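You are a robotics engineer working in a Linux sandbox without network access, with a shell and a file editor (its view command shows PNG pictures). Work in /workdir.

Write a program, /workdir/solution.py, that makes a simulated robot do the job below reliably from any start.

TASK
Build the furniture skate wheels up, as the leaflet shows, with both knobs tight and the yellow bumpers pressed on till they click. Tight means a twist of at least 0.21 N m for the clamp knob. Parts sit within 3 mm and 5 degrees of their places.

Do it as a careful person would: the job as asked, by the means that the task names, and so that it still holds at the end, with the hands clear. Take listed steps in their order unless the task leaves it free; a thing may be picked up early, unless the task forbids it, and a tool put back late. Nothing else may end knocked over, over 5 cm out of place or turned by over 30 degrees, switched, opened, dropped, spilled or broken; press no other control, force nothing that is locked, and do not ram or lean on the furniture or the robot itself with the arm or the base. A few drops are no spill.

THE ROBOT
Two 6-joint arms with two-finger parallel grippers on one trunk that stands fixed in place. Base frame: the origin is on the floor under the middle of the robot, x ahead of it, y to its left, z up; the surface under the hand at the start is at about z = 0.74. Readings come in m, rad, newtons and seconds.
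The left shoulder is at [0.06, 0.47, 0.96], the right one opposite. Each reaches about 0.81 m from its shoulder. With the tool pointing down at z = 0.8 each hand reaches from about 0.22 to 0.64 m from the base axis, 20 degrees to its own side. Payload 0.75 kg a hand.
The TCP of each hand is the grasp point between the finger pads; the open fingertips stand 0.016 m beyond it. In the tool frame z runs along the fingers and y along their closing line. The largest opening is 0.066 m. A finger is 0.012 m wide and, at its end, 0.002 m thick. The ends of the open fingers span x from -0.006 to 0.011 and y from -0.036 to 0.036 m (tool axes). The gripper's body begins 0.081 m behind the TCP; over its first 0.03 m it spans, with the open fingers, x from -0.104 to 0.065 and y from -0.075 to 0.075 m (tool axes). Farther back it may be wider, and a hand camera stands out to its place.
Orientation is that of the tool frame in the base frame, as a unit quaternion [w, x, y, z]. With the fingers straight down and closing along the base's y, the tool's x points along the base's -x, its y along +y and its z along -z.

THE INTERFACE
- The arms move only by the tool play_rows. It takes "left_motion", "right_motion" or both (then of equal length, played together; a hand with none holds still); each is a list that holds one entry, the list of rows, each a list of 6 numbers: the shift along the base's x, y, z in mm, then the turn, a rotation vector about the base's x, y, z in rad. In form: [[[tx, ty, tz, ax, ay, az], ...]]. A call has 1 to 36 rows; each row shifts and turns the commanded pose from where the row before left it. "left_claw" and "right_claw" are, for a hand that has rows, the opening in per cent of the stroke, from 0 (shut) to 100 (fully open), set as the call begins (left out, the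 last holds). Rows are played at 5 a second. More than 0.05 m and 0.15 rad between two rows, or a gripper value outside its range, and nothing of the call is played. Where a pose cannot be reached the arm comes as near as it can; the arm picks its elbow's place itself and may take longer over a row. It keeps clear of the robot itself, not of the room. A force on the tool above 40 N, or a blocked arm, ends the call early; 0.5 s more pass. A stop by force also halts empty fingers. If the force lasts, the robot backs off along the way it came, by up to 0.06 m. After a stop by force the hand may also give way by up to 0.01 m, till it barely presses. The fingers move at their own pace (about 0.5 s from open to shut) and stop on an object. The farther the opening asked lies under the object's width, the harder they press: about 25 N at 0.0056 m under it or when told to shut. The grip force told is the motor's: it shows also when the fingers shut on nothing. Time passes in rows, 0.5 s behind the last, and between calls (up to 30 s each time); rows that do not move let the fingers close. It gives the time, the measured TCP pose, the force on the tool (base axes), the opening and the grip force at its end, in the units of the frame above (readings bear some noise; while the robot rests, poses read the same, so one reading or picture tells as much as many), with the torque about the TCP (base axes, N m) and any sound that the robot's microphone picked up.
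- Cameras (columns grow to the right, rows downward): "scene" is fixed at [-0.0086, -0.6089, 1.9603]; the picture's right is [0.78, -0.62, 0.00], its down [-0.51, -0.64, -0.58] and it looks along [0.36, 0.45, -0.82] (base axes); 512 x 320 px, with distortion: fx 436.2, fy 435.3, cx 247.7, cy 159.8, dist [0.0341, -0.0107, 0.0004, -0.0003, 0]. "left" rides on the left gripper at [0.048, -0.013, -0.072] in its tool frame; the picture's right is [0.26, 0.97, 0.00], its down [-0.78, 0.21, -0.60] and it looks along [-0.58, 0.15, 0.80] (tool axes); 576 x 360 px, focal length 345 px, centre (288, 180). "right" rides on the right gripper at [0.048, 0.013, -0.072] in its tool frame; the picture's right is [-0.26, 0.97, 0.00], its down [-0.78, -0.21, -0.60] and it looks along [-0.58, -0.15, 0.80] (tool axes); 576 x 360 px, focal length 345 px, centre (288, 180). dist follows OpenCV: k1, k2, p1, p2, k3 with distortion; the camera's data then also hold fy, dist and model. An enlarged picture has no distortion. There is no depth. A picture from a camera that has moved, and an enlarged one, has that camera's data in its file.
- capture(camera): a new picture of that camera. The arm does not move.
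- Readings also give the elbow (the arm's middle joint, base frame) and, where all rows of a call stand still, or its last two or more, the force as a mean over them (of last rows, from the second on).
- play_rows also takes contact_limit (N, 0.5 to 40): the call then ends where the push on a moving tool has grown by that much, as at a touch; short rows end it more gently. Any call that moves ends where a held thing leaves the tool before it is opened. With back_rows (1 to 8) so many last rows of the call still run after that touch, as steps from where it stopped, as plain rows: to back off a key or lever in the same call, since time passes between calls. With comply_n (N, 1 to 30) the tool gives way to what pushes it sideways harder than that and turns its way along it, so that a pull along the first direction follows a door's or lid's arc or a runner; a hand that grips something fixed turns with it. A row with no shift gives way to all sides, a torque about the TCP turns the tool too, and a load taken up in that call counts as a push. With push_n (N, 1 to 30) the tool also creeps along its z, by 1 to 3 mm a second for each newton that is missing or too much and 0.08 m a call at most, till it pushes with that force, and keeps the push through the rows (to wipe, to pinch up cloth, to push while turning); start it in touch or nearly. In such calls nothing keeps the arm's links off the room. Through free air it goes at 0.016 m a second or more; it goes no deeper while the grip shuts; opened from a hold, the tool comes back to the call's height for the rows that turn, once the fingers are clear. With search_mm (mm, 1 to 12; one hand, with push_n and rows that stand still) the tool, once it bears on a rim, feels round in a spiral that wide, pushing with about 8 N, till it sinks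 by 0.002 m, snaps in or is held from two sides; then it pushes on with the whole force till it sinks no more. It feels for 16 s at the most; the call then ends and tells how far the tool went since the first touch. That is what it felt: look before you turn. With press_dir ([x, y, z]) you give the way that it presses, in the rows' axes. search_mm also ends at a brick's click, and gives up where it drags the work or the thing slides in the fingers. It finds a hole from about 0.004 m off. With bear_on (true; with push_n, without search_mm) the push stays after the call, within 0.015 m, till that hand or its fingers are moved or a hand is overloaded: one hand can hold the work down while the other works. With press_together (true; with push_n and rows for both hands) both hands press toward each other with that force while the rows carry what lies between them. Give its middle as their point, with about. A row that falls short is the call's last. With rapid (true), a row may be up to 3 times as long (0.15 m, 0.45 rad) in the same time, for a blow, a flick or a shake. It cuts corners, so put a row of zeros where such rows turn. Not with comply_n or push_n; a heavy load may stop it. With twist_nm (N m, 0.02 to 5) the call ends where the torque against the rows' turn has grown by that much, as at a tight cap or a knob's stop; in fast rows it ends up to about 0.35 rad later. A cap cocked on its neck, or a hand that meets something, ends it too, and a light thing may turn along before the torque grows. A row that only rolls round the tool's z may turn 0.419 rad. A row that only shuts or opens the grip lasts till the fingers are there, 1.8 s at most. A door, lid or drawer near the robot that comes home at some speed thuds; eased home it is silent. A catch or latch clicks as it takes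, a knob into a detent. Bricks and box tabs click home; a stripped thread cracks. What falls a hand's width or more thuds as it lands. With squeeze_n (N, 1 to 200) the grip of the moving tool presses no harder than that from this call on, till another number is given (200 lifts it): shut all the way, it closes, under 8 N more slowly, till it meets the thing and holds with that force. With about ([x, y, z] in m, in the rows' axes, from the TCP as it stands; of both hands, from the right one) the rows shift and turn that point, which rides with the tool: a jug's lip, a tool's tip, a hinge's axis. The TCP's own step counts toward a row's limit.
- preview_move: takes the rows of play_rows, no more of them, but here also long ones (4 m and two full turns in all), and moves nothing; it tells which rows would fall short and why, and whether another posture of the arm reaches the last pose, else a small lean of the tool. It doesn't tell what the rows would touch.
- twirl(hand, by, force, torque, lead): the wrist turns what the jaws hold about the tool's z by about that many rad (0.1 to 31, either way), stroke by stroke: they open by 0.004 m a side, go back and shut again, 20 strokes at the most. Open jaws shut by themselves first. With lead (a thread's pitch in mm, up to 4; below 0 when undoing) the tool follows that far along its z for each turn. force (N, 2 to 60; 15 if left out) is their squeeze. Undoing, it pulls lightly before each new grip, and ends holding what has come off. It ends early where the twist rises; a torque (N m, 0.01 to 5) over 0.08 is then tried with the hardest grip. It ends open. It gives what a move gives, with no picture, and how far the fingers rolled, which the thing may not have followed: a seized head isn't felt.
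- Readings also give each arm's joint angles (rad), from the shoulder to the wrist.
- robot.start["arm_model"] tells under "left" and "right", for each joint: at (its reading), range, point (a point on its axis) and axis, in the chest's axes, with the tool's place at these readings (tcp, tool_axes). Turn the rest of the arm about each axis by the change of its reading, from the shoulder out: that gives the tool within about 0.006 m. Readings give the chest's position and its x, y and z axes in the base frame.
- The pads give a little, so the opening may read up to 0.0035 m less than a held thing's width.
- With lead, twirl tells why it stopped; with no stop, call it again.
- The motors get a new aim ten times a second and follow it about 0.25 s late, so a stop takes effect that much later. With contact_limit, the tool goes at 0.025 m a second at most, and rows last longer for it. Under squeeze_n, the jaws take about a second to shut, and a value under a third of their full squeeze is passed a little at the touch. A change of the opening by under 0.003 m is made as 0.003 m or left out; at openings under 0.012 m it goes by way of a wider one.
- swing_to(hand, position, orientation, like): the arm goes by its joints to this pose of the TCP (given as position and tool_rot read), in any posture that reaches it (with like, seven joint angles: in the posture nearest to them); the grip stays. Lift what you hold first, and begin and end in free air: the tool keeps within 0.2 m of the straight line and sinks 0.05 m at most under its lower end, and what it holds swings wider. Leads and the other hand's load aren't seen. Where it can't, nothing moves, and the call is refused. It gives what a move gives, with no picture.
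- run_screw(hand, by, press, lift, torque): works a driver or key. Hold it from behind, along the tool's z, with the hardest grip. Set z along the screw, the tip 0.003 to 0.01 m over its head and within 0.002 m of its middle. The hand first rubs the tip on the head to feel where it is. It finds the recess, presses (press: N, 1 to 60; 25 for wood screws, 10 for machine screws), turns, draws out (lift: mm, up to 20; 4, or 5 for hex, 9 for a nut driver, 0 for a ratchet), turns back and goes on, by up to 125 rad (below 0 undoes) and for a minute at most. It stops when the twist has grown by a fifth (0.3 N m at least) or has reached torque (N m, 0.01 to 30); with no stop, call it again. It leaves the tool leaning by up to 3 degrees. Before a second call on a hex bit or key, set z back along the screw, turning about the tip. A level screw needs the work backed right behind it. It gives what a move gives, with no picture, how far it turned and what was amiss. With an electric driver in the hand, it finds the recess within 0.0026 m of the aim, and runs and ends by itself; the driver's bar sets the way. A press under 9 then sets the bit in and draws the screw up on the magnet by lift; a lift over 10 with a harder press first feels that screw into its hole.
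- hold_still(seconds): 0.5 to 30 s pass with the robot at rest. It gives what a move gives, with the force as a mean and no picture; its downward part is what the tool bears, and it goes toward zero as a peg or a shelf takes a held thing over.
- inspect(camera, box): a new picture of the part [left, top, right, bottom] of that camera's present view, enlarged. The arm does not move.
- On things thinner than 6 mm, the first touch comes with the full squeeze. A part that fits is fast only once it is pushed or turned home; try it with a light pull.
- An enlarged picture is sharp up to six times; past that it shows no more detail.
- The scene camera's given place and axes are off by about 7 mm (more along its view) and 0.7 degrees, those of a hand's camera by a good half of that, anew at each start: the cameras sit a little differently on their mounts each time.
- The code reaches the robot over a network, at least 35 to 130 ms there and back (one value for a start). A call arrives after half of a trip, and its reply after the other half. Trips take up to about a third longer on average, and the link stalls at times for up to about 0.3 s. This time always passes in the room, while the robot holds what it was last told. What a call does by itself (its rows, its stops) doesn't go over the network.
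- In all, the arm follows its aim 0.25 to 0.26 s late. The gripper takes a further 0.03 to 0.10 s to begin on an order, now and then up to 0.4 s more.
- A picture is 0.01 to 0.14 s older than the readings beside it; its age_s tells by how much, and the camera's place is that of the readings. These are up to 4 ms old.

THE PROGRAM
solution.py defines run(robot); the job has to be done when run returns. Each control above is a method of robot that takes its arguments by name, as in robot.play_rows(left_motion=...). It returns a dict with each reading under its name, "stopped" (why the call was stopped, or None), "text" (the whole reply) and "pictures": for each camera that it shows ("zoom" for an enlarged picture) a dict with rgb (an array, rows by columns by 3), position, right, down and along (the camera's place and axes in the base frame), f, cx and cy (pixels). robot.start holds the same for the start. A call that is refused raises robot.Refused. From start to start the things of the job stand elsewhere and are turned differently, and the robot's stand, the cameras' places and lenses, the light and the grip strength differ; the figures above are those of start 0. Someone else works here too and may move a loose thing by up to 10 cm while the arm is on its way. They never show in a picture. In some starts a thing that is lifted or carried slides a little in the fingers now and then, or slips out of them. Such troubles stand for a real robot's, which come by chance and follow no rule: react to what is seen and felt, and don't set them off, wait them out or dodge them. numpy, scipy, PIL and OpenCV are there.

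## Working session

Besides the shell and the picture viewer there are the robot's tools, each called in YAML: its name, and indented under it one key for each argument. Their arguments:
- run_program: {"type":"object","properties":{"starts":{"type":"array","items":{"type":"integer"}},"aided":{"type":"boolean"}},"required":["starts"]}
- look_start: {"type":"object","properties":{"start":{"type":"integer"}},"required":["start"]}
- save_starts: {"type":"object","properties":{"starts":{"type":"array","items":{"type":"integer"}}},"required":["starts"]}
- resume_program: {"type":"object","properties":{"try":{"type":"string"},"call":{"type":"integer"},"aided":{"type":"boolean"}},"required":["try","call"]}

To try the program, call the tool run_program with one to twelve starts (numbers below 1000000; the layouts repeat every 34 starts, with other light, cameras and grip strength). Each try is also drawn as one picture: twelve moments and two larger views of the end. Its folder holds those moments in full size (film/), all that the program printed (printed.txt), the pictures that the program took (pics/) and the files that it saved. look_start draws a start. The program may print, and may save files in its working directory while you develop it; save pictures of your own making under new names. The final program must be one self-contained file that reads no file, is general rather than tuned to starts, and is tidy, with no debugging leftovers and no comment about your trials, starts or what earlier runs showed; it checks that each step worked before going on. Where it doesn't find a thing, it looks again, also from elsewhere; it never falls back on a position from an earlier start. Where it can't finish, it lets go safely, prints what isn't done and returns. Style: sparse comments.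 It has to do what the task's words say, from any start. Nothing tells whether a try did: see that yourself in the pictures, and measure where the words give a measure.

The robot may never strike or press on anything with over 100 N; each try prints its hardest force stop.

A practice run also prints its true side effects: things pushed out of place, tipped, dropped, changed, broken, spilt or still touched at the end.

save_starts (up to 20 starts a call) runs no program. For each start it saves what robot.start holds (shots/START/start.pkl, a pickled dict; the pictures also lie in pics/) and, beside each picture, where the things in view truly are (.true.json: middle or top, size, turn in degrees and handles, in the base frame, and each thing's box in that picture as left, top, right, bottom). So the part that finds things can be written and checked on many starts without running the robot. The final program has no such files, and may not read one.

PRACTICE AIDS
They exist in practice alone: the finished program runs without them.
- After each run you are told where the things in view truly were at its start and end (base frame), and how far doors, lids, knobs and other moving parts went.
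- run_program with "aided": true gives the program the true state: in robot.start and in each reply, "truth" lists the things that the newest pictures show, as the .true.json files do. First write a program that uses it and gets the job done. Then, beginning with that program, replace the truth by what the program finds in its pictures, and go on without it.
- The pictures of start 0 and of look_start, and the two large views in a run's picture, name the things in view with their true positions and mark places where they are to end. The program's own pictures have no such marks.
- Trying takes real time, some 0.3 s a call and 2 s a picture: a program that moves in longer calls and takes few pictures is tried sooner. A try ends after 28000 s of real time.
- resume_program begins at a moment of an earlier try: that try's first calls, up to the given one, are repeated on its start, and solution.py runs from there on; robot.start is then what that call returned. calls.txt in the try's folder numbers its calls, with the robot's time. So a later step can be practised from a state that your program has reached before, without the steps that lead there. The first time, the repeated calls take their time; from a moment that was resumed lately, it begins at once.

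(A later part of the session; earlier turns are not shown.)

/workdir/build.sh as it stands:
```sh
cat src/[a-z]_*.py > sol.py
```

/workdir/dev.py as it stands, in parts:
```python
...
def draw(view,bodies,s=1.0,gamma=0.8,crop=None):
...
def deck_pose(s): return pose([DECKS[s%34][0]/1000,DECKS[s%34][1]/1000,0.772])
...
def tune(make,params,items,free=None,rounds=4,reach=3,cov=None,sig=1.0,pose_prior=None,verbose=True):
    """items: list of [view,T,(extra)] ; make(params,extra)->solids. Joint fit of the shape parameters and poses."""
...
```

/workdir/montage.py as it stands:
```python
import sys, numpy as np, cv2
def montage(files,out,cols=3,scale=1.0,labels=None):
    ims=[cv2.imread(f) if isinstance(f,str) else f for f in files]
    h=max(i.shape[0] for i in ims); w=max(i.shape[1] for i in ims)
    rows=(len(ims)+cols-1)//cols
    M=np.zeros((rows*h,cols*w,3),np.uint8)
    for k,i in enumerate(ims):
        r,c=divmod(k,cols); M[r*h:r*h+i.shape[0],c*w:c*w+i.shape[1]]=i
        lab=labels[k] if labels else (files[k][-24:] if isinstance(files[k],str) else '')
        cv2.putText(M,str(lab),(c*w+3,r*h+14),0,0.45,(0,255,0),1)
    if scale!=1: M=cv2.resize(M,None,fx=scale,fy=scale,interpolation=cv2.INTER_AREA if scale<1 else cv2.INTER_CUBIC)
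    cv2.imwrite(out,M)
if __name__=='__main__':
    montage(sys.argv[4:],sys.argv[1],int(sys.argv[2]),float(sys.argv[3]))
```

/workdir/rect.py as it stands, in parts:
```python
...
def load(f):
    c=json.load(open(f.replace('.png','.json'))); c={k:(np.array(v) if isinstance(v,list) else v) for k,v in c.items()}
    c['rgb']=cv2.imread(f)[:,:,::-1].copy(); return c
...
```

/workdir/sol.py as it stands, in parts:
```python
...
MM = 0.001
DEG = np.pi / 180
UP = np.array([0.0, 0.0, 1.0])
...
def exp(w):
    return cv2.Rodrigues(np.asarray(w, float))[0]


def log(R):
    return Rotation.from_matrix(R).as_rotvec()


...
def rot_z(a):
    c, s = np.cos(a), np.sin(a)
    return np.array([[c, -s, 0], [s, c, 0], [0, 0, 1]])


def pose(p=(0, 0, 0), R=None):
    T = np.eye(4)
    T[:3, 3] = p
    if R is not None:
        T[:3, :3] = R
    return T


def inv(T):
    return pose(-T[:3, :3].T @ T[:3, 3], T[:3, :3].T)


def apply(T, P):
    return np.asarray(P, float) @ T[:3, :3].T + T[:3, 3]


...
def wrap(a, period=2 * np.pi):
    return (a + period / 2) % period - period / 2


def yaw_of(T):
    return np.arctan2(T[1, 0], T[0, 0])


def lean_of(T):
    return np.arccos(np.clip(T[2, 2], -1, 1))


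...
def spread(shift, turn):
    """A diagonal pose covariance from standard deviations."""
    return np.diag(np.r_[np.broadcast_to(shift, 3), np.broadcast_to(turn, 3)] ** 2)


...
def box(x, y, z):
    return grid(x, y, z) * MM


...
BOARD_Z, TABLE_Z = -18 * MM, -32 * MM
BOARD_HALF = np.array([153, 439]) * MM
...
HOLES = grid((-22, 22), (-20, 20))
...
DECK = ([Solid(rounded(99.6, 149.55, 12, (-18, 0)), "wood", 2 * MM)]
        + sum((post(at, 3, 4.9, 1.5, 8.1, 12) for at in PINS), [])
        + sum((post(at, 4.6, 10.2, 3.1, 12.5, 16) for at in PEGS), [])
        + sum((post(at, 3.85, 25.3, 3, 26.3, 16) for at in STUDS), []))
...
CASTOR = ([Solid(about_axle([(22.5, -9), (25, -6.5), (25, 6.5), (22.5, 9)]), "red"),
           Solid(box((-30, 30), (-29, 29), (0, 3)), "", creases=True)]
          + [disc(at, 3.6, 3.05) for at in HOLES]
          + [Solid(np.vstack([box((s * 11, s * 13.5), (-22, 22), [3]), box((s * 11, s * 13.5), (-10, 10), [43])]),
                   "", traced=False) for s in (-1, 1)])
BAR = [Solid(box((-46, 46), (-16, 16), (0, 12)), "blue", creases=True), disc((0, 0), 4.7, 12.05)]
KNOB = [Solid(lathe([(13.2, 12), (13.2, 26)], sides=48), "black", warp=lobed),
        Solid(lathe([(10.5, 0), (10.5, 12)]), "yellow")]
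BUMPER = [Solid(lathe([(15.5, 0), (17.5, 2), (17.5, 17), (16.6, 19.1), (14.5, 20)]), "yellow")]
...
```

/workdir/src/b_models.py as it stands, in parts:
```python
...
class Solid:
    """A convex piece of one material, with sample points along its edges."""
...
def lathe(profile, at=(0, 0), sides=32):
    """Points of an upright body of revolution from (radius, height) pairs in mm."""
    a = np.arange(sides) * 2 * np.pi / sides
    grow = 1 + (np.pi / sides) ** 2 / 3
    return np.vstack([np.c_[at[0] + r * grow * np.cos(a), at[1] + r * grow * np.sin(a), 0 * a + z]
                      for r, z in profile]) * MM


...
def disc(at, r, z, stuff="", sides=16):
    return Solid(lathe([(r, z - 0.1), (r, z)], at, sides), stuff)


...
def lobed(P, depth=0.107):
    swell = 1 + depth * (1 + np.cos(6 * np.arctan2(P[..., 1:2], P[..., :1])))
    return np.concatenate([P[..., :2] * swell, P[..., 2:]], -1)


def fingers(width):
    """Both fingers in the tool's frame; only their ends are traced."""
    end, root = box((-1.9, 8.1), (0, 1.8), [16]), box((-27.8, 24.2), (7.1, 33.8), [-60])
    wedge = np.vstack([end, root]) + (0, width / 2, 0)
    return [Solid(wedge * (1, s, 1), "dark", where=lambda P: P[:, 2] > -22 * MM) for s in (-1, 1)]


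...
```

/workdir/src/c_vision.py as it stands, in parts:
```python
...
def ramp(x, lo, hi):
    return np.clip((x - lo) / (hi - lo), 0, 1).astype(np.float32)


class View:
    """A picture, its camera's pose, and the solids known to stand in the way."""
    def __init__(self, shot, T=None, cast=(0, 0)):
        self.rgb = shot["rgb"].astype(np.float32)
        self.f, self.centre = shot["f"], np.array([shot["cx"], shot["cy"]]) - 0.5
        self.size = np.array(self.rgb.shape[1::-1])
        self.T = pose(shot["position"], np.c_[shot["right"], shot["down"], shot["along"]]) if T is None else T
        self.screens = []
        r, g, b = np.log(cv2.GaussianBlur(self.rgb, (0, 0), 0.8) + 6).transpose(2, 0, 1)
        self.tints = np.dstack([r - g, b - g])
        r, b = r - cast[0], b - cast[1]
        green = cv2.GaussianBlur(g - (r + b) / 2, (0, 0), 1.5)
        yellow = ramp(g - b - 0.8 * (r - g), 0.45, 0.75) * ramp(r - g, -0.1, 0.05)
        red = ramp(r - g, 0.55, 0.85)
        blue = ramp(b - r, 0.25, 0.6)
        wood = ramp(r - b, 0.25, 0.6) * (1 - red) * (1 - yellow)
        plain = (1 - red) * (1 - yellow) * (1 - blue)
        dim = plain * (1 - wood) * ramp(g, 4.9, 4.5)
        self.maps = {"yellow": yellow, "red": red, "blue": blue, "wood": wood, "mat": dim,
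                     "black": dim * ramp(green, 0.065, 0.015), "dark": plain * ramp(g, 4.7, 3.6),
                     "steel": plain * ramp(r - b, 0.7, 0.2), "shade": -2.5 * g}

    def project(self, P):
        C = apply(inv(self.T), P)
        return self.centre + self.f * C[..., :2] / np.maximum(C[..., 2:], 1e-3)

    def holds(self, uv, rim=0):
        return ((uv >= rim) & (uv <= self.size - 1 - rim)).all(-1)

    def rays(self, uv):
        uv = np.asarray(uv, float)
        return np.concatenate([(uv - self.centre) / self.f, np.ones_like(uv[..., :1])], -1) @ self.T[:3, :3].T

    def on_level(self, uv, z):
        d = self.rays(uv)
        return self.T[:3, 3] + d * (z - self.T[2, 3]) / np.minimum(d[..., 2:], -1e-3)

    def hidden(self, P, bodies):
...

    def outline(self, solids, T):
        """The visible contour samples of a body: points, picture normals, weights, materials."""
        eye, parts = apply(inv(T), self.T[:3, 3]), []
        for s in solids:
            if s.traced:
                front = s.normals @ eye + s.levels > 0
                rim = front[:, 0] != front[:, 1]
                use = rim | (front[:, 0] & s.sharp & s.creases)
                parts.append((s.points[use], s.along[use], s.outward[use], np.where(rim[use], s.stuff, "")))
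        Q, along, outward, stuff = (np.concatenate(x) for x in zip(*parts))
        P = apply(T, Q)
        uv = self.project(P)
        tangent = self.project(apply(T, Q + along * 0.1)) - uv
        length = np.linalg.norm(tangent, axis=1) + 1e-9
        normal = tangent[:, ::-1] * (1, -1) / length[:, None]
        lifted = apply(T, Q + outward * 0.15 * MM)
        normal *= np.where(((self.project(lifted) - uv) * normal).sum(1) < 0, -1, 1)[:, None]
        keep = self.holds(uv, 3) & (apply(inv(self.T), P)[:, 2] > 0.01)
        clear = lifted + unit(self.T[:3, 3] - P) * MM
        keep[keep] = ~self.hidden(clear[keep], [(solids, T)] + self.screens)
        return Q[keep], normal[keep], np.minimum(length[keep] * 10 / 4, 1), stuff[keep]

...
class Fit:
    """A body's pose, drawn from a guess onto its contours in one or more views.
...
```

```bash
cd /workdir; cat > src/e_find.py <<'EOF'


# ---------------------------------------------------------------- finding parts

class Kind:
    """A sort of part: its shape, its colour, and the ways in which it can lie."""

    def __init__(self, name, solids, period, area, leans, falls):
        self.name, self.solids, self.period, self.area = name, solids, period, np.array(area) * MM ** 2
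        self.colour, self.middle = solids[0].stuff, solids[0].middle
        self.corners = np.vstack([s.corners for s in solids])
        self.leans = [a * DEG for a in leans]
        self.falls = [exp(np.array(w) * DEG) for w in falls]

    def resting(self, R, at):
        """Its pose when it is turned by R and let down with its coloured middle over a point."""
        p = np.r_[(at - R @ self.middle)[:2], 0]
        P = self.corners @ R.T + p
        return pose(p + UP * (ground(P) - P[:, 2]).max(), R)


def ground(P):
    x, y = abs(P[..., 0]), abs(P[..., 1])
    return np.where((x < 0.1) & (y < 0.15), 0, np.where((x < BOARD_HALF[0]) & (y < BOARD_HALF[1]), BOARD_Z, TABLE_Z))


CASTORS = Kind("castor", CASTOR, np.pi, (300, 2600), [18], [])
BARS = Kind("keeper bar", BAR, np.pi, (900, 4500), [19], [])
KNOBS = Kind("clamp knob", KNOB, np.pi / 3, (250, 1500), [], [(0, 92, 0)])
BUMPERS = Kind("bumper", BUMPER, 0, (450, 1700), [33], [(0, 90, 0)])
KINDS = (CASTORS, BARS, KNOBS, BUMPERS)


def reaches(view, p, doubt):
    """Search widths in pixels for a thing whose place is known within doubt."""
    first = np.clip(doubt * view.f / np.linalg.norm(p - view.T[:3, 3]), 4, 30)
    return np.geomspace(first, 2, int(np.log(first / 2) / 0.55) + 2).round().astype(int)


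def blobs(view, kind):
    """The middles of the patches that have the kind's colour and about its size."""
    mask = (view.maps[kind.colour] > 0.5) & ~view.covered()
    mask = cv2.morphologyEx(mask.astype(np.uint8), cv2.MORPH_OPEN, np.ones((5, 5), np.uint8))
    _, _, stats, middles = cv2.connectedComponentsWithStats(mask)
    for stat, uv in zip(stats[1:], middles[1:]):
        p = view.on_level(uv, BOARD_Z + kind.middle[2])
        ray = view.rays(uv)
        area = stat[4] * ((p - view.T[:3, 3]) @ view.T[:3, 2] / view.f) ** 2 / np.linalg.norm(ray)
        if kind.area[0] < area < kind.area[1] and -0.32 < p[0] < 0.23 and abs(p[1]) < 0.56:
            yield uv, p


def lying_guesses(view, kind, uv, p):
    """Poses in which a part seen at uv may lie, each with the doubt about its tilt."""
    yaws = [rot_z(a) for a in np.arange(0, kind.period, 30 * DEG)] or [np.eye(3)]
    turns = [(R, 2 * DEG) for R in yaws]
    for k in (0, 1):
        if abs(abs(p[k]) - BOARD_HALF[k]) < 0.04:
            axis = np.cross(UP, np.eye(3)[k] * np.sign(p[k]))
            turns += [(exp(axis * lean) @ R, 8 * DEG) for lean in kind.leans for R in yaws]
    turns += [(rot_z(a) @ R, 5 * DEG) for R in kind.falls for a in np.arange(12) * 30 * DEG]
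    for R, doubt in turns:
        T = kind.resting(R, p)
        yield kind.resting(R, view.on_level(uv, apply(T, kind.middle)[2])), doubt


def overlap(view, kind, T):
    """How well the part's coloured piece covers the patch of that colour around it, from 0 to 1."""
    uv = view.project(apply(T, kind.solids[0].corners))
    lo = np.clip(uv.min(0) - 0.15 * np.ptp(uv, axis=0), 0, view.size - 1).astype(int)
    hi = np.clip(uv.max(0) + 0.15 * np.ptp(uv, axis=0), lo + 1, view.size).astype(int)
    window = np.s_[lo[1]:hi[1], lo[0]:hi[0]]
    free = ~view.covered()[window]
    seen, shape = view.maps[kind.colour][window] * free, np.zeros(free.shape, np.uint8)
    cv2.fillConvexPoly(shape, cv2.convexHull(((uv - lo) * 8).astype(np.int32)), 1, shift=3)
    return (seen * shape).sum() / (np.maximum(seen, shape * free).sum() + 1)


def fit_part(view, kind, guess, cov, doubt):
    centre = apply(guess, kind.middle)
    fit = Fit([view], kind.solids, guess, cov, centre, reaches(view, centre, doubt))
    uv = view.project(apply(fit.T, kind.solids[0].points))
    fit.shown = np.mean(view.holds(uv) & ~view.hidden(apply(fit.T, kind.solids[0].points), view.screens))
    fit.overlap = overlap(view, kind, fit.T)
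    fit.score = fit.share * min(fit.overlap / 0.6, 1)
    return fit


def find(view, kind, uv, p):
    """The best fit of a loose part to the patch at uv."""
    guesses = sorted(lying_guesses(view, kind, uv, p), key=lambda g: g[1] - overlap(view, kind, g[0]))
    fits = []
    for T, doubt in guesses[:8]:
        fit = fit_part(view, kind, T, spread((8 * MM, 8 * MM, 2 * MM + doubt / 40), (doubt, doubt, 0.3)), 7 * MM)
        fit.rank = fit.score - doubt / 2
        fits.append(fit)
    return max(fits, key=lambda f: f.rank)
EOF
python3 - <<'EOF'
s=open('/workdir/src/c_vision.py').read()
s=s.replace('''    def outline(''','''    def covered(self):
        """The pixels that the fingers take up."""
        if self.mask is None:
            mask = np.zeros(self.size[::-1], np.uint8)
            for solids, T in self.screens[:1]:
                for solid in solids:
                    cv2.fillConvexPoly(mask, cv2.convexHull(self.project(apply(T, solid.corners)).astype(np.int32)), 1)
            self.mask = cv2.dilate(mask, np.ones((7, 7), np.uint8)) > 0
        return self.mask

    def outline(''')
s=s.replace("self.screens = []","self.screens, self.mask = [], None")
s=s.replace("ramp(green, 0.065, 0.015)","ramp(green, 0.045, 0.005)")
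s=s.replace("r - cast[0], b - cast[1]","r - cast[0], b - cast[1]")
open('/workdir/src/c_vision.py','w').write(s)
EOF
sh build.sh
cat >> dev.py <<'EOF'
def truth_parts(s):
    seen={}
    for c in ['scene','left','right']:
        for t in json.load(open(f'shots/{s%34}/pics/000_{c}.true.json'))['things']:
            if 'yaw' in t and 'skate' not in t['name']: seen[(t['name'],tuple(t['centre']))]=t
    D=inv(deck_pose(s))
    return [(t['name'].replace('corner ',''),apply(D,t['centre']),t['yaw'],t['tilt']) for t in seen.values()]
def mkview(d):
    v=View(d['shot'],d['cam'],np.array(d['tint'])-(-0.01,-0.10) if np.ndim(d['tint']) else (0,0)); v.screens=[(fingers(d['w']+0.0005),d['tool']),(DECK[:1],np.eye(4))]; return v
CENTRE={'castor':21.5,'keeper bar':6,'clamp knob':13,'bumper':10}
EOF
cat > t.py <<'EOF'
from dev import *
import time
D=pickle.load(open('v/views.pkl','rb')); out=[]; ims=[]
for i,d in enumerate(D):
    v=mkview(d); tr=truth_parts(d['s']); bodies=[]
    for kind in KINDS:
        for uv,p in blobs(v,kind):
            t=time.time(); f=find(v,kind,uv,p); c=apply(f.T,[0,0,CENTRE[kind.name]*MM])
            n,q,yaw,tilt=min((x for x in tr if x[0]==kind.name),key=lambda x:np.linalg.norm(x[1]-c))
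            ok=np.linalg.norm(q-c)<0.03
            if f.shown>0.5: print(i,d['s'],'G' if d['good'] else '-',kind.name[:6],'OK ' if ok else 'BAD','sc %.2f sh %.2f ov %.2f vis %.2f'%(f.score,f.share,f.overlap,f.shown),((c-q)*1000).round(0),'yaw %.0f'%(wrap(yaw_of(f.T)-(yaw+90)*DEG,kind.period or 1e-9)/DEG),'tilt %.0f/%d'%(lean_of(f.T)/DEG,tilt),'d%.0f %.1fs'%(np.linalg.norm(c-v.T[:3,3])*1000,time.time()-t))
            out.append((i,kind.name,f.T,f.score,f.shown,ok))
pickle.dump(out,open('v/found.pkl','wb'))
EOF
python3 t.py > v/out.txt; wc -l v/out.txt; grep BAD v/out.txt; grep OK v/out.txt | awk 'NR%3==0' | cut -c1-110
```

```text
251 v/out.txt
1 11 G clamp  BAD sc 0.38 sh 0.38 ov 0.61 vis 1.00 [-109.  244.   17.] yaw -24 tilt 90/90 d352 0.1s
7 11 G clamp  BAD sc 0.40 sh 0.51 ov 0.47 vis 0.75 [ 46. 204.  16.] yaw -26 tilt 88/90 d301 0.1s
11 11 G clamp  BAD sc 0.06 sh 0.16 ov 0.22 vis 0.82 [ 187. -382.    0.] yaw 2 tilt 0/0 d206 0.2s
23 11 G clamp  BAD sc 0.31 sh 0.34 ov 0.54 vis 0.93 [   4. -183.    3.] yaw 13 tilt 90/0 d145 0.1s
27 12 G castor BAD sc 0.33 sh 0.34 ov 0.59 vis 1.00 [-115.  170.  -13.] yaw -51 tilt 1/0 d405 0.2s
28 12 G clamp  BAD sc 0.46 sh 0.59 ov 0.47 vis 0.70 [-259.  276.    3.] yaw 13 tilt 89/0 d383 0.1s
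29 12 G clamp  BAD sc 0.26 sh 0.33 ov 0.47 vis 1.00 [-96. -19.   4.] yaw 22 tilt 92/0 d249 0.1s
33 14 G clamp  BAD sc 0.18 sh 0.27 ov 0.38 vis 0.93 [-194. -401.   -3.] yaw -3 tilt 94/0 d340 0.1s
33 14 G clamp  BAD sc 0.27 sh 0.34 ov 0.47 vis 1.00 [-192. -217.   -3.] yaw -0 tilt 94/0 d370 0.1s
33 14 G clamp  BAD sc 0.20 sh 0.31 ov 0.39 vis 1.00 [ -45. -210.    4.] yaw 17 tilt 92/0 d426 0.1s
34 14 G clamp  BAD sc 0.28 sh 0.44 ov 0.38 vis 1.00 [ -6. 389.  34.] yaw 22 tilt 91/90 d459 0.1s
34 14 G clamp  BAD sc 0.35 sh 0.42 ov 0.50 vis 1.00 [130. 438.   1.] yaw 22 tilt 92/90 d589 0.1s
35 14 G clamp  BAD sc 0.32 sh 0.36 ov 0.54 vis 1.00 [ -55. -168.    3.] yaw 14 tilt 93/0 d361 0.1s
35 14 G clamp  BAD sc 0.31 sh 0.35 ov 0.53 vis 1.00 [ -1. -94.  -0.] yaw -27 tilt 0/0 d386 0.1s
35 14 G clamp  BAD sc 0.02 sh 0.06 ov 0.20 vis 1.00 [ 117. -216.    0.] yaw 29 tilt 0/0 d461 0.1s
36 14 G clamp  BAD sc 0.60 sh 0.63 ov 0.57 vis 0.91 [-146.  219.   16.] yaw -9 tilt 93/90 d367 0.1s
36 14 G clamp  BAD sc 0.41 sh 0.51 ov 0.48 vis 0.89 [-74. 239.  16.] yaw 14 tilt 94/90 d395 0.1s
36 14 G clamp  BAD sc 0.29 sh 0.41 ov 0.42 vis 1.00 [ 49. 282.  15.] yaw 12 tilt 93/90 d472 0.1s
37 14 G clamp  BAD sc 0.46 sh 0.46 ov 0.63 vis 0.66 [  -1. -110.    3.] yaw 29 tilt 93/0 d323 0.1s
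39 14 G clamp  BAD sc 0.28 sh 0.38 ov 0.44 vis 0.98 [-207. -149.  -10.] yaw 4 tilt 91/0 d152 0.2s
39 14 G clamp  BAD sc 0.13 sh 0.20 ov 0.38 vis 1.00 [-196. -209.   -2.] yaw -17 tilt 95/0 d152 0.2s
39 14 G clamp  BAD sc 0.15 sh 0.22 ov 0.41 vis 1.00 [ -79. -177.    1.] yaw -28 tilt 1/0 d213 0.2s
42 14 G clamp  BAD sc 0.25 sh 0.26 ov 0.58 vis 1.00 [ 56. 142.  15.] yaw 6 tilt 91/90 d253 0.1s
44 23 G clamp  BAD sc 0.55 sh 0.74 ov 0.44 vis 0.61 [-304.  -86.  -11.] yaw -26 tilt 89/0 d459 0.1s
44 23 G clamp  BAD sc 0.17 sh 0.23 ov 0.43 vis 1.00 [-240. -202.  -12.] yaw 29 tilt 93/0 d539 0.1s
44 23 G clamp  BAD sc 0.06 sh 0.10 ov 0.37 vis 1.00 [-190. -167.  -14.] yaw 26 tilt 0/0 d531 0.1s
44 23 G clamp  BAD sc 0.25 sh 0.27 ov 0.56 vis 1.00 [-145.   84.    3.] yaw -23 tilt 93/0 d428 0.1s
44 23 G clamp  BAD sc 0.12 sh 0.18 ov 0.40 vis 1.00 [ -98. -226.  -11.] yaw 2 tilt 91/0 d597 0.1s
46 23 G clamp  BAD sc 0.72 sh 0.75 ov 0.58 vis 0.57 [-302.   51.    3.] yaw -15 tilt 91/0 d339 0.1s
46 23 G clamp  BAD sc 0.17 sh 0.36 ov 0.28 vis 1.00 [-158.   78.   -1.] yaw 28 tilt 0/0 d363 0.1s
46 23 G clamp  BAD sc 0.30 sh 0.35 ov 0.51 vis 1.00 [-52.  81.   0.] yaw -4 tilt 0/0 d413 0.1s
46 23 G clamp  BAD sc 0.02 sh 0.06 ov 0.19 vis 1.00 [ 10. 199.   0.] yaw 26 tilt 0/0 d456 0.1s
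48 23 G clamp  BAD sc 0.56 sh 0.56 ov 0.60 vis 0.87 [-144.  103.    5.] yaw -18 tilt 95/0 d304 0.1s
48 23 G clamp  BAD sc 0.26 sh 0.27 ov 0.59 vis 0.98 [-66. 106.  -1.] yaw 16 tilt 0/0 d346 0.1s
49 29 G clamp  BAD sc 0.15 sh 0.27 ov 0.33 vis 1.00 [-171.  181.  -11.] yaw 9 tilt 91/0 d431 0.1s
49 29 G clamp  BAD sc 0.23 sh 0.33 ov 0.42 vis 1.00 [-244. -212.  -12.] yaw -8 tilt 0/0 d405 0.1s
49 29 G clamp  BAD sc 0.12 sh 0.19 ov 0.37 vis 1.00 [-241. -117.  -12.] yaw -9 tilt 0/0 d434 0.1s
49 29 G clamp  BAD sc 0.35 sh 0.40 ov 0.52 vis 1.00 [ -98. -156.    1.] yaw -12 tilt 0/0 d476 0.1s
52 29 G clamp  BAD sc 0.21 sh 0.27 ov 0.47 vis 1.00 [ 103. -167.    3.] yaw 11 tilt 92/0 d461 0.1s
52 29 G clamp  BAD sc 0.23 sh 0.33 ov 0.42 vis 1.00 [ 130. -161.    4.] yaw 5 tilt 92/0 d478 0.1s
54 29 G clamp  BAD sc 0.06 sh 0.13 ov 0.27 vis 0.94 [-159.  184.    3.] yaw -2 tilt 92/0 d266 0.1s
54 29 G clamp  BAD sc 0.87 sh 0.87 ov 0.78 vis 0.50 [ 103. -152.    5.] yaw 27 tilt 92/0 d411 0.1s
54 29 G clamp  BAD sc 0.32 sh 0.32 ov 0.60 vis 1.00 [74. 19. -0.] yaw -24 tilt 0/0 d343 0.1s
55 29 G clamp  BAD sc 0.22 sh 0.24 ov 0.55 vis 1.00 [ 120. -156.    1.] yaw -26 tilt 1/0 d218 0.2s
56 29 G clamp  BAD sc 0.16 sh 0.25 ov 0.40 vis 1.00 [-240. -184.    5.] yaw -14 tilt 85/0 d146 0.2s
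57 29 G clamp  BAD sc 0.01 sh 0.09 ov 0.09 vis 1.00 [-225. -118.    0.] yaw -10 tilt 0/0 d148 0.2s
57 29 G clamp  BAD sc 0.19 sh 0.26 ov 0.46 vis 1.00 [-111. -163.   -1.] yaw 15 tilt 1/0 d216 0.2s
58 29 G clamp  BAD sc 0.02 sh 0.09 ov 0.13 vis 1.00 [-226. -145.    0.] yaw 8 tilt 0/0 d166 0.2s
59 4 G clamp  BAD sc 0.12 sh 0.16 ov 0.44 vis 1.00 [-185.  202.  -14.] yaw 3 tilt 0/0 d590 0.1s
60 4 G clamp  BAD sc 0.15 sh 0.25 ov 0.37 vis 1.00 [-232.  240.  -11.] yaw -5 tilt 90/0 d413 0.1s
60 4 G clamp  BAD sc 0.12 sh 0.21 ov 0.33 vis 1.00 [-220.   72.   -3.] yaw -1 tilt 94/0 d434 0.1s
60 4 G clamp  BAD sc 0.44 sh 0.44 ov 0.63 vis 1.00 [-89. 156.   0.] yaw 28 tilt 0/0 d459 0.1s
60 4 G clamp  BAD sc 0.13 sh 0.21 ov 0.38 vis 1.00 [-168. -128.  -11.] yaw -26 tilt 93/0 d556 0.1s
60 4 G clamp  BAD sc 0.24 sh 0.30 ov 0.48 vis 1.00 [  9. 139.  -0.] yaw -28 tilt 0/0 d518 0.1s
60 4 G clamp  BAD sc 0.08 sh 0.19 ov 0.24 vis 1.00 [ 88. 289.   1.] yaw 1 tilt 0/0 d568 0.1s
61 4 G castor BAD sc 0.34 sh 0.34 ov 0.64 vis 1.00 [  7. 168. -13.] yaw 2 tilt 0/0 d416 0.1s
61 4 G clamp  BAD sc 0.15 sh 0.25 ov 0.37 vis 1.00 [-137.  184.  -10.] yaw 6 tilt 93/0 d411 0.1s
62 4 G clamp  BAD sc 0.37 sh 0.50 ov 0.44 vis 0.97 [-228.  121.  -11.] yaw -0 tilt 91/0 d358 0.1s
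62 4 G clamp  BAD sc 0.18 sh 0.26 ov 0.43 vis 1.00 [-162. -128.  -11.] yaw -16 tilt 94/0 d450 0.1s
62 4 G clamp  BAD sc 0.29 sh 0.34 ov 0.50 vis 1.00 [-83. 149.   3.] yaw 5 tilt 95/0 d367 0.1s
62 4 G clamp  BAD sc 0.25 sh 0.31 ov 0.49 vis 1.00 [ 12. 136.   0.] yaw 26 tilt 0/0 d413 0.1s
64 4 G clamp  BAD sc 0.16 sh 0.22 ov 0.45 vis 1.00 [-94. 164.  -1.] yaw -7 tilt 0/0 d283 0.1s
65 4 G clamp  BAD sc 0.48 sh 0.48 ov 0.68 vis 0.69 [-233.  195.  -11.] yaw -10 tilt 91/0 d161 0.1s
65 4 G clamp  BAD sc 0.11 sh 0.15 ov 0.42 vis 1.00 [-234.  102.  -11.] yaw 12 tilt 90/0 d195 0.1s
66 4 G clamp  BAD sc 0.04 sh 0.09 ov 0.30 vis 1.00 [-234.  107.  -12.] yaw -4 tilt 0/0 d169 0.1s
66 4 G clamp  BAD sc 0.19 sh 0.20 ov 0.56 vis 1.00 [-103.  156.    4.] yaw -7 tilt 94/0 d231 0.1s
67 4 G clamp  BAD sc 0.02 sh 0.03 ov 0.38 vis 0.95 [-347.  156.  -14.] yaw 2 tilt 0/0 d203 0.2s
67 4 G clamp  BAD sc 0.18 sh 0.25 ov 0.43 vis 1.00 [-229.  218.    3.] yaw -16 tilt 87/0 d182 0.2s
67 4 G clamp  BAD sc 0.02 sh 0.04 ov 0.37 vis 1.00 [-391.  368.  -14.] yaw 2 tilt 0/0 d347 0.1s
68 6 G clamp  BAD sc 0.31 sh 0.40 ov 0.47 vis 1.00 [ 122. -102.    3.] yaw 9 tilt 92/0 d672 0.1s
69 6 G clamp  BAD sc 0.27 sh 0.36 ov 0.44 vis 1.00 [-113.  137.    5.] yaw -17 tilt 92/0 d513 0.1s
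69 6 G clamp  BAD sc 0.22 sh 0.30 ov 0.44 vis 1.00 [-139.  -45.    3.] yaw 2 tilt 92/0 d535 0.1s
69 6 G clamp  BAD sc 0.15 sh 0.24 ov 0.37 vis 1.00 [-143.  -63.    1.] yaw 28 tilt 0/0 d542 0.1s
70 6 G clamp  BAD sc 0.22 sh 0.37 ov 0.37 vis 1.00 [ -31. -192.   -0.] yaw 2 tilt 0/0 d412 0.1s
70 6 G clamp  BAD sc 0.26 sh 0.38 ov 0.41 vis 1.00 [ 130. -108.    4.] yaw -23 tilt 92/0 d520 0.1s
73 6 G clamp  BAD sc 0.37 sh 0.43 ov 0.52 vis 0.82 [-136.  -44.    3.] yaw -16 tilt 92/0 d342 0.1s
1 11 G keeper OK  sc 0.98 sh 0.98 ov 0.94 vis 1.00 [ 1.  1. -1.] yaw -1 tilt 1/0 d439 0.1s
2 11 G bumper OK  sc 1.00 sh 1.00 ov 0.94 vis 0.94 [ 0. -1. -1.] yaw 0 tilt 0/0 d298 0.1s
4 11 G castor OK  sc 0.97 sh 0.97 ov 0.82 vis 1.00 [ 0. -0. -4.] yaw -0 tilt 0/0 d288 0.2s
4 11 G bumper OK  sc 0.97 sh 0.97 ov 0.91 vis 1.00 [ 1.  1. -1.] yaw -0 tilt 0/0 d295 0.1s
5 11 G bumper OK  sc 1.00 sh 1.00 ov 0.90 vis 1.00 [ 1.  0. -1.] yaw -0 tilt 0/0 d296 0.1s
23 11 G castor OK  sc 0.16 sh 0.27 ov 0.36 vis 0.76 [ 19. -19.  -2.] yaw 88 tilt 1/0 d173 0.2s
26 12 G castor OK  sc 0.97 sh 0.97 ov 0.79 vis 1.00 [ 1.  0. -3.] yaw 0 tilt 0/0 d319 0.2s
26 12 G clamp  OK  sc 0.85 sh 0.85 ov 0.78 vis 1.00 [-1.  0. -1.] yaw 29 tilt 0/0 d411 0.1s
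28 12 G castor OK  sc 0.96 sh 0.96 ov 0.68 vis 1.00 [ 1.  0. -2.] yaw 0 tilt 0/0 d401 0.2s
28 12 G bumper OK  sc 1.00 sh 1.00 ov 0.68 vis 1.00 [ 1. -1. -0.] yaw -0 tilt 0/0 d350 0.1s
29 12 G keeper OK  sc 0.96 sh 0.96 ov 0.76 vis 0.98 [-0.  1. -1.] yaw -3 tilt 27/27 d383 0.2s
32 12 - keeper OK  sc 1.00 sh 1.00 ov 0.97 vis 0.76 [-1.  0. -1.] yaw -4 tilt 21/21 d162 0.2s
33 14 G bumper OK  sc 0.93 sh 0.93 ov 0.91 vis 1.00 [-0. -5.  7.] yaw -0 tilt 87/36 d385 0.1s
34 14 G keeper OK  sc 1.00 sh 1.00 ov 0.94 vis 1.00 [ 1.  1. -2.] yaw 1 tilt 0/0 d449 0.1s
35 14 G castor OK  sc 0.88 sh 0.99 ov 0.53 vis 1.00 [-0. -0.  0.] yaw -0 tilt 1/0 d388 0.2s
35 14 G bumper OK  sc 1.00 sh 1.00 ov 0.95 vis 0.58 [ 1.  1. -0.] yaw 0 tilt 0/0 d341 0.1s
36 14 G keeper OK  sc 0.64 sh 0.64 ov 0.76 vis 0.90 [-0. -6. -1.] yaw -0 tilt 0/0 d414 0.1s
37 14 G castor OK  sc 0.93 sh 0.93 ov 0.61 vis 1.00 [ 0. -0. -3.] yaw 0 tilt 1/0 d269 0.2s
39 14 G bumper OK  sc 1.00 sh 1.00 ov 0.96 vis 1.00 [ 5. -3. -6.] yaw 0 tilt 0/0 d166 0.2s
42 14 G castor OK  sc 0.39 sh 0.58 ov 0.40 vis 0.70 [ 6. 15. -0.] yaw -1 tilt 2/0 d272 0.2s
43 23 G keeper OK  sc 0.96 sh 0.96 ov 0.93 vis 1.00 [ 2. -0. -2.] yaw -0 tilt 0/0 d449 0.1s
44 23 G castor OK  sc 0.94 sh 0.98 ov 0.58 vis 1.00 [ 1.  0. -1.] yaw 0 tilt 0/0 d429 0.1s
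44 23 G clamp  OK  sc 0.71 sh 0.71 ov 0.68 vis 1.00 [-0.  2. -0.] yaw -17 tilt 0/0 d532 0.1s
45 23 G keeper OK  sc 0.56 sh 0.56 ov 0.60 vis 0.71 [-1. 25. -1.] yaw 1 tilt 0/0 d426 0.1s
45 23 G bumper OK  sc 1.00 sh 1.00 ov 0.94 vis 0.82 [ 1. -1. -0.] yaw -0 tilt 0/0 d369 0.1s
46 23 G keeper OK  sc 0.89 sh 0.89 ov 0.88 vis 1.00 [ 1.  1. -1.] yaw 0 tilt 0/0 d492 0.1s
47 23 G castor OK  sc 0.99 sh 0.99 ov 0.64 vis 1.00 [-0. -0. -3.] yaw 0 tilt 0/0 d268 0.2s
47 23 G clamp  OK  sc 0.93 sh 0.93 ov 0.81 vis 1.00 [-1.  0. -1.] yaw 28 tilt 1/0 d356 0.1s
48 23 G castor OK  sc 0.21 sh 0.25 ov 0.50 vis 0.65 [-0. 17. -0.] yaw 57 tilt 2/0 d360 0.2s
49 29 G keeper OK  sc 1.00 sh 1.00 ov 0.93 vis 0.72 [ 1. -1. -0.] yaw -0 tilt 0/0 d523 0.1s
49 29 G bumper OK  sc 1.00 sh 1.00 ov 0.85 vis 1.00 [ 2. -1. -1.] yaw 0 tilt 88/87 d411 0.1s
50 29 G keeper OK  sc 0.85 sh 0.85 ov 0.68 vis 1.00 [-7.  4.  6.] yaw -1 tilt 15/14 d615 0.1s
51 29 G castor OK  sc 0.95 sh 0.99 ov 0.58 vis 1.00 [ 2.  0. -1.] yaw -0 tilt 0/0 d380 0.2s
51 29 G clamp  OK  sc 0.76 sh 0.76 ov 0.70 vis 1.00 [-0. -1. -0.] yaw -26 tilt 0/0 d439 0.1s
52 29 G castor OK  sc 0.30 sh 0.37 ov 0.49 vis 0.87 [ 6. -2. -0.] yaw -25 tilt 1/0 d466 0.1s
52 29 G bumper OK  sc 0.94 sh 0.94 ov 0.92 vis 1.00 [ 2.  2. -0.] yaw 0 tilt 0/0 d384 0.1s
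54 29 G bumper OK  sc 1.00 sh 1.00 ov 0.91 vis 1.00 [-1.  4. -1.] yaw 0 tilt 0/0 d289 0.1s
55 29 G keeper OK  sc 0.67 sh 0.67 ov 0.82 vis 0.89 [-8. 10.  4.] yaw -2 tilt 6/14 d227 0.2s
58 29 G keeper OK  sc 1.00 sh 1.00 ov 0.94 vis 1.00 [  2. -10.   4.] yaw 0 tilt 1/0 d283 0.2s
59 4 G castor OK  sc 0.85 sh 0.97 ov 0.52 vis 1.00 [ 1. -0. -1.] yaw 0 tilt 0/0 d408 0.1s
59 4 G bumper OK  sc 0.95 sh 0.95 ov 0.91 vis 1.00 [ 1. -1. -0.] yaw 0 tilt 0/0 d385 0.1s
60 4 G castor OK  sc 0.38 sh 0.57 ov 0.40 vis 1.00 [16.  3.  0.] yaw 0 tilt 0/0 d532 0.1s
60 4 G bumper OK  sc 1.00 sh 1.00 ov 0.87 vis 1.00 [ 2. -0. -1.] yaw -0 tilt 88/87 d418 0.1s
61 4 G clamp  OK  sc 0.72 sh 0.72 ov 0.70 vis 1.00 [-2. -0.  1.] yaw 30 tilt 0/0 d431 0.1s
62 4 G castor OK  sc 0.36 sh 0.45 ov 0.48 vis 1.00 [ 9.  1. -0.] yaw -7 tilt 0/0 d419 0.1s
62 4 G bumper OK  sc 1.00 sh 1.00 ov 0.96 vis 1.00 [ 1. -0. -1.] yaw -0 tilt 1/0 d355 0.1s
63 4 G keeper OK  sc 1.00 sh 1.00 ov 0.92 vis 1.00 [-0.  0. -1.] yaw 1 tilt 1/0 d369 0.1s
65 4 G bumper OK  sc 1.00 sh 1.00 ov 0.94 vis 1.00 [2. 8. 1.] yaw 0 tilt 94/87 d167 0.1s
66 4 G bumper OK  sc 1.00 sh 1.00 ov 0.94 vis 1.00 [ 3.  3. -4.] yaw 0 tilt 1/0 d196 0.2s
68 6 G castor OK  sc 0.35 sh 0.45 ov 0.47 vis 1.00 [ 8. -0. -1.] yaw -22 tilt 0/0 d546 0.1s
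68 6 G bumper OK  sc 1.00 sh 1.00 ov 0.76 vis 1.00 [ 2. -1. -0.] yaw -0 tilt 0/0 d467 0.1s
69 6 G keeper OK  sc 1.00 sh 1.00 ov 0.89 vis 1.00 [-0. -0.  1.] yaw 0 tilt 0/0 d585 0.1s
69 6 G bumper OK  sc 1.00 sh 1.00 ov 0.85 vis 1.00 [ 2.  0. -0.] yaw -0 tilt 0/0 d494 0.1s
70 6 G keeper OK  sc 0.86 sh 0.86 ov 0.92 vis 1.00 [ 1. -0. -1.] yaw 1 tilt 1/0 d463 0.1s
70 6 G bumper OK  sc 1.00 sh 1.00 ov 0.85 vis 1.00 [ 2. -1. -0.] yaw 0 tilt 0/0 d401 0.1s
71 6 G clamp  OK  sc 0.74 sh 0.74 ov 0.66 vis 1.00 [-0.  0. -1.] yaw 28 tilt 0/0 d483 0.1s
72 6 G castor OK  sc 0.30 sh 0.36 ov 0.50 vis 0.91 [ 6. -2. -2.] yaw 1 tilt 2/0 d337 0.2s
73 6 G bumper OK  sc 0.99 sh 0.99 ov 0.82 vis 1.00 [ 2.  0. -2.] yaw 0 tilt 0/0 d251 0.1s
```

```bash
cd /workdir; cat > t.py <<'EOF'
from dev import *
D=pickle.load(open('v/views.pkl','rb')); F=pickle.load(open('v/found.pkl','rb')); VV={}
def items(name,dmax=0.33):
    out=[]
    for i,n,T,sc,vis,ok in F:
        if n==name and ok and sc>0.6 and vis>0.7 and np.linalg.norm(T[:3,3]-D[i]['cam'][:3,3])<dmax:
            if i not in VV: VV[i]=mkview(D[i])
            out.append([VV[i],T,None,T])
    print(name,len(out)); return out
def castor(p,e):
    ax=lambda prof,s=40: lathe(prof,sides=s)[:,::-1]+(0,0,p['ax']*MM)
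    R,w,c=p['R'],p['w'],p['c']
    return ([Solid(ax([(R-c,-w),(R-.3*c,.3*c-w),(R,c-w),(R,w-c),(R-.3*c,w-.3*c),(R-c,w)]),'red'),Solid(box((-p['X'],p['X']),(-p['Y'],p['Y']),(3-p['t'],3)),'',creases=True)]+[disc(at,p['hr'],3.05) for at in HOLES]+CASTOR[-2:])
def bar(p,e): return [Solid(box((-46,46),(-p['Y'],p['Y']),(0,p['H'])),'blue',creases=True),disc((0,0),p['hr'],p['H']+.05)]
def knob(p,e): return [Solid(lathe([(p['r'],p['h']),(p['r'],26)],sides=48),'black',warp=lambda P:lobed(P,p['d']/p['r']/2)),Solid(lathe([(p['hub'],0),(p['hub'],p['h'])]),'yellow')]
def bump(p,e):
    c,b,H=p['c'],p['b'],p['H']; return [Solid(lathe([(17.5-b,0),(17.5,b),(17.5,H-c),(17.5-.3*c,H-.3*c),(17.5-c,H)]),'yellow')]
ims=[]
for name,mk,p in [('castor',castor,dict(ax=34,R=25,w=9,c=2.5,X=30,Y=29,t=3,hr=3.6)),('keeper bar',bar,dict(Y=16,H=12,hr=4.7)),('clamp knob',knob,dict(r=13.2,h=12,d=2.8,hub=10.5)),('bumper',bump,dict(c=3,b=1,H=20))]:
    it=items(name,0.37 if name!='bumper' else 0.3); tune(mk,p,it,rounds=5,cov=spread(0.005,0.03),pose_prior=True)
    it.sort(key=lambda x:np.linalg.norm(x[1][:3,3]-x[0].T[:3,3]))
    for v,T,_,_ in it[:6]:
        c=v.project(apply(T,[0,0,0.015 if name=='castor' else 0.01])); r=v.f/np.linalg.norm(T[:3,3]-v.T[:3,3])*(0.058 if name[0] in 'k' or name=='castor' else 0.033)
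        ims.append(draw(v,[(mk(p,0),T)],140/r,0.8,(c[0]-r,c[1]-r,c[0]+r,c[1]+r)))
montage(ims,'v/m.png',6)
EOF
python3 t.py
```

```text
castor 11
rms 0.42 share 0.95 ax=34.73±0.29 R=24.85±0.10 w=8.90±0.16 c=2.58±0.36 X=30.04±0.09 Y=28.97±0.09 t=1.50±0.23 hr=3.34±0.06
rms 0.24 share 0.97 ax=34.85±0.28 R=24.83±0.10 w=8.80±0.16 c=2.44±0.36 X=30.05±0.08 Y=28.98±0.09 t=0.11±0.19 hr=3.32±0.06
keeper bar 4
rms 0.35 share 0.91 Y=16.06±0.15 H=11.66±0.12 hr=4.61±0.12
rms 0.28 share 0.89 Y=16.03±0.14 H=11.57±0.11 hr=4.58±0.12
clamp knob 5
rms 0.43 share 0.81 r=13.19±0.23 h=12.50±0.32 d=2.68±0.30 hub=10.53±0.14
rms 0.39 share 0.80 r=13.20±0.23 h=12.58±0.31 d=2.64±0.30 hub=10.55±0.14
bumper 17
rms 0.32 share 0.99 c=3.30±0.27 b=2.49±0.27 H=20.31±0.14
rms 0.20 share 1.00 c=3.42±0.25 b=2.40±0.17 H=20.29±0.14
```

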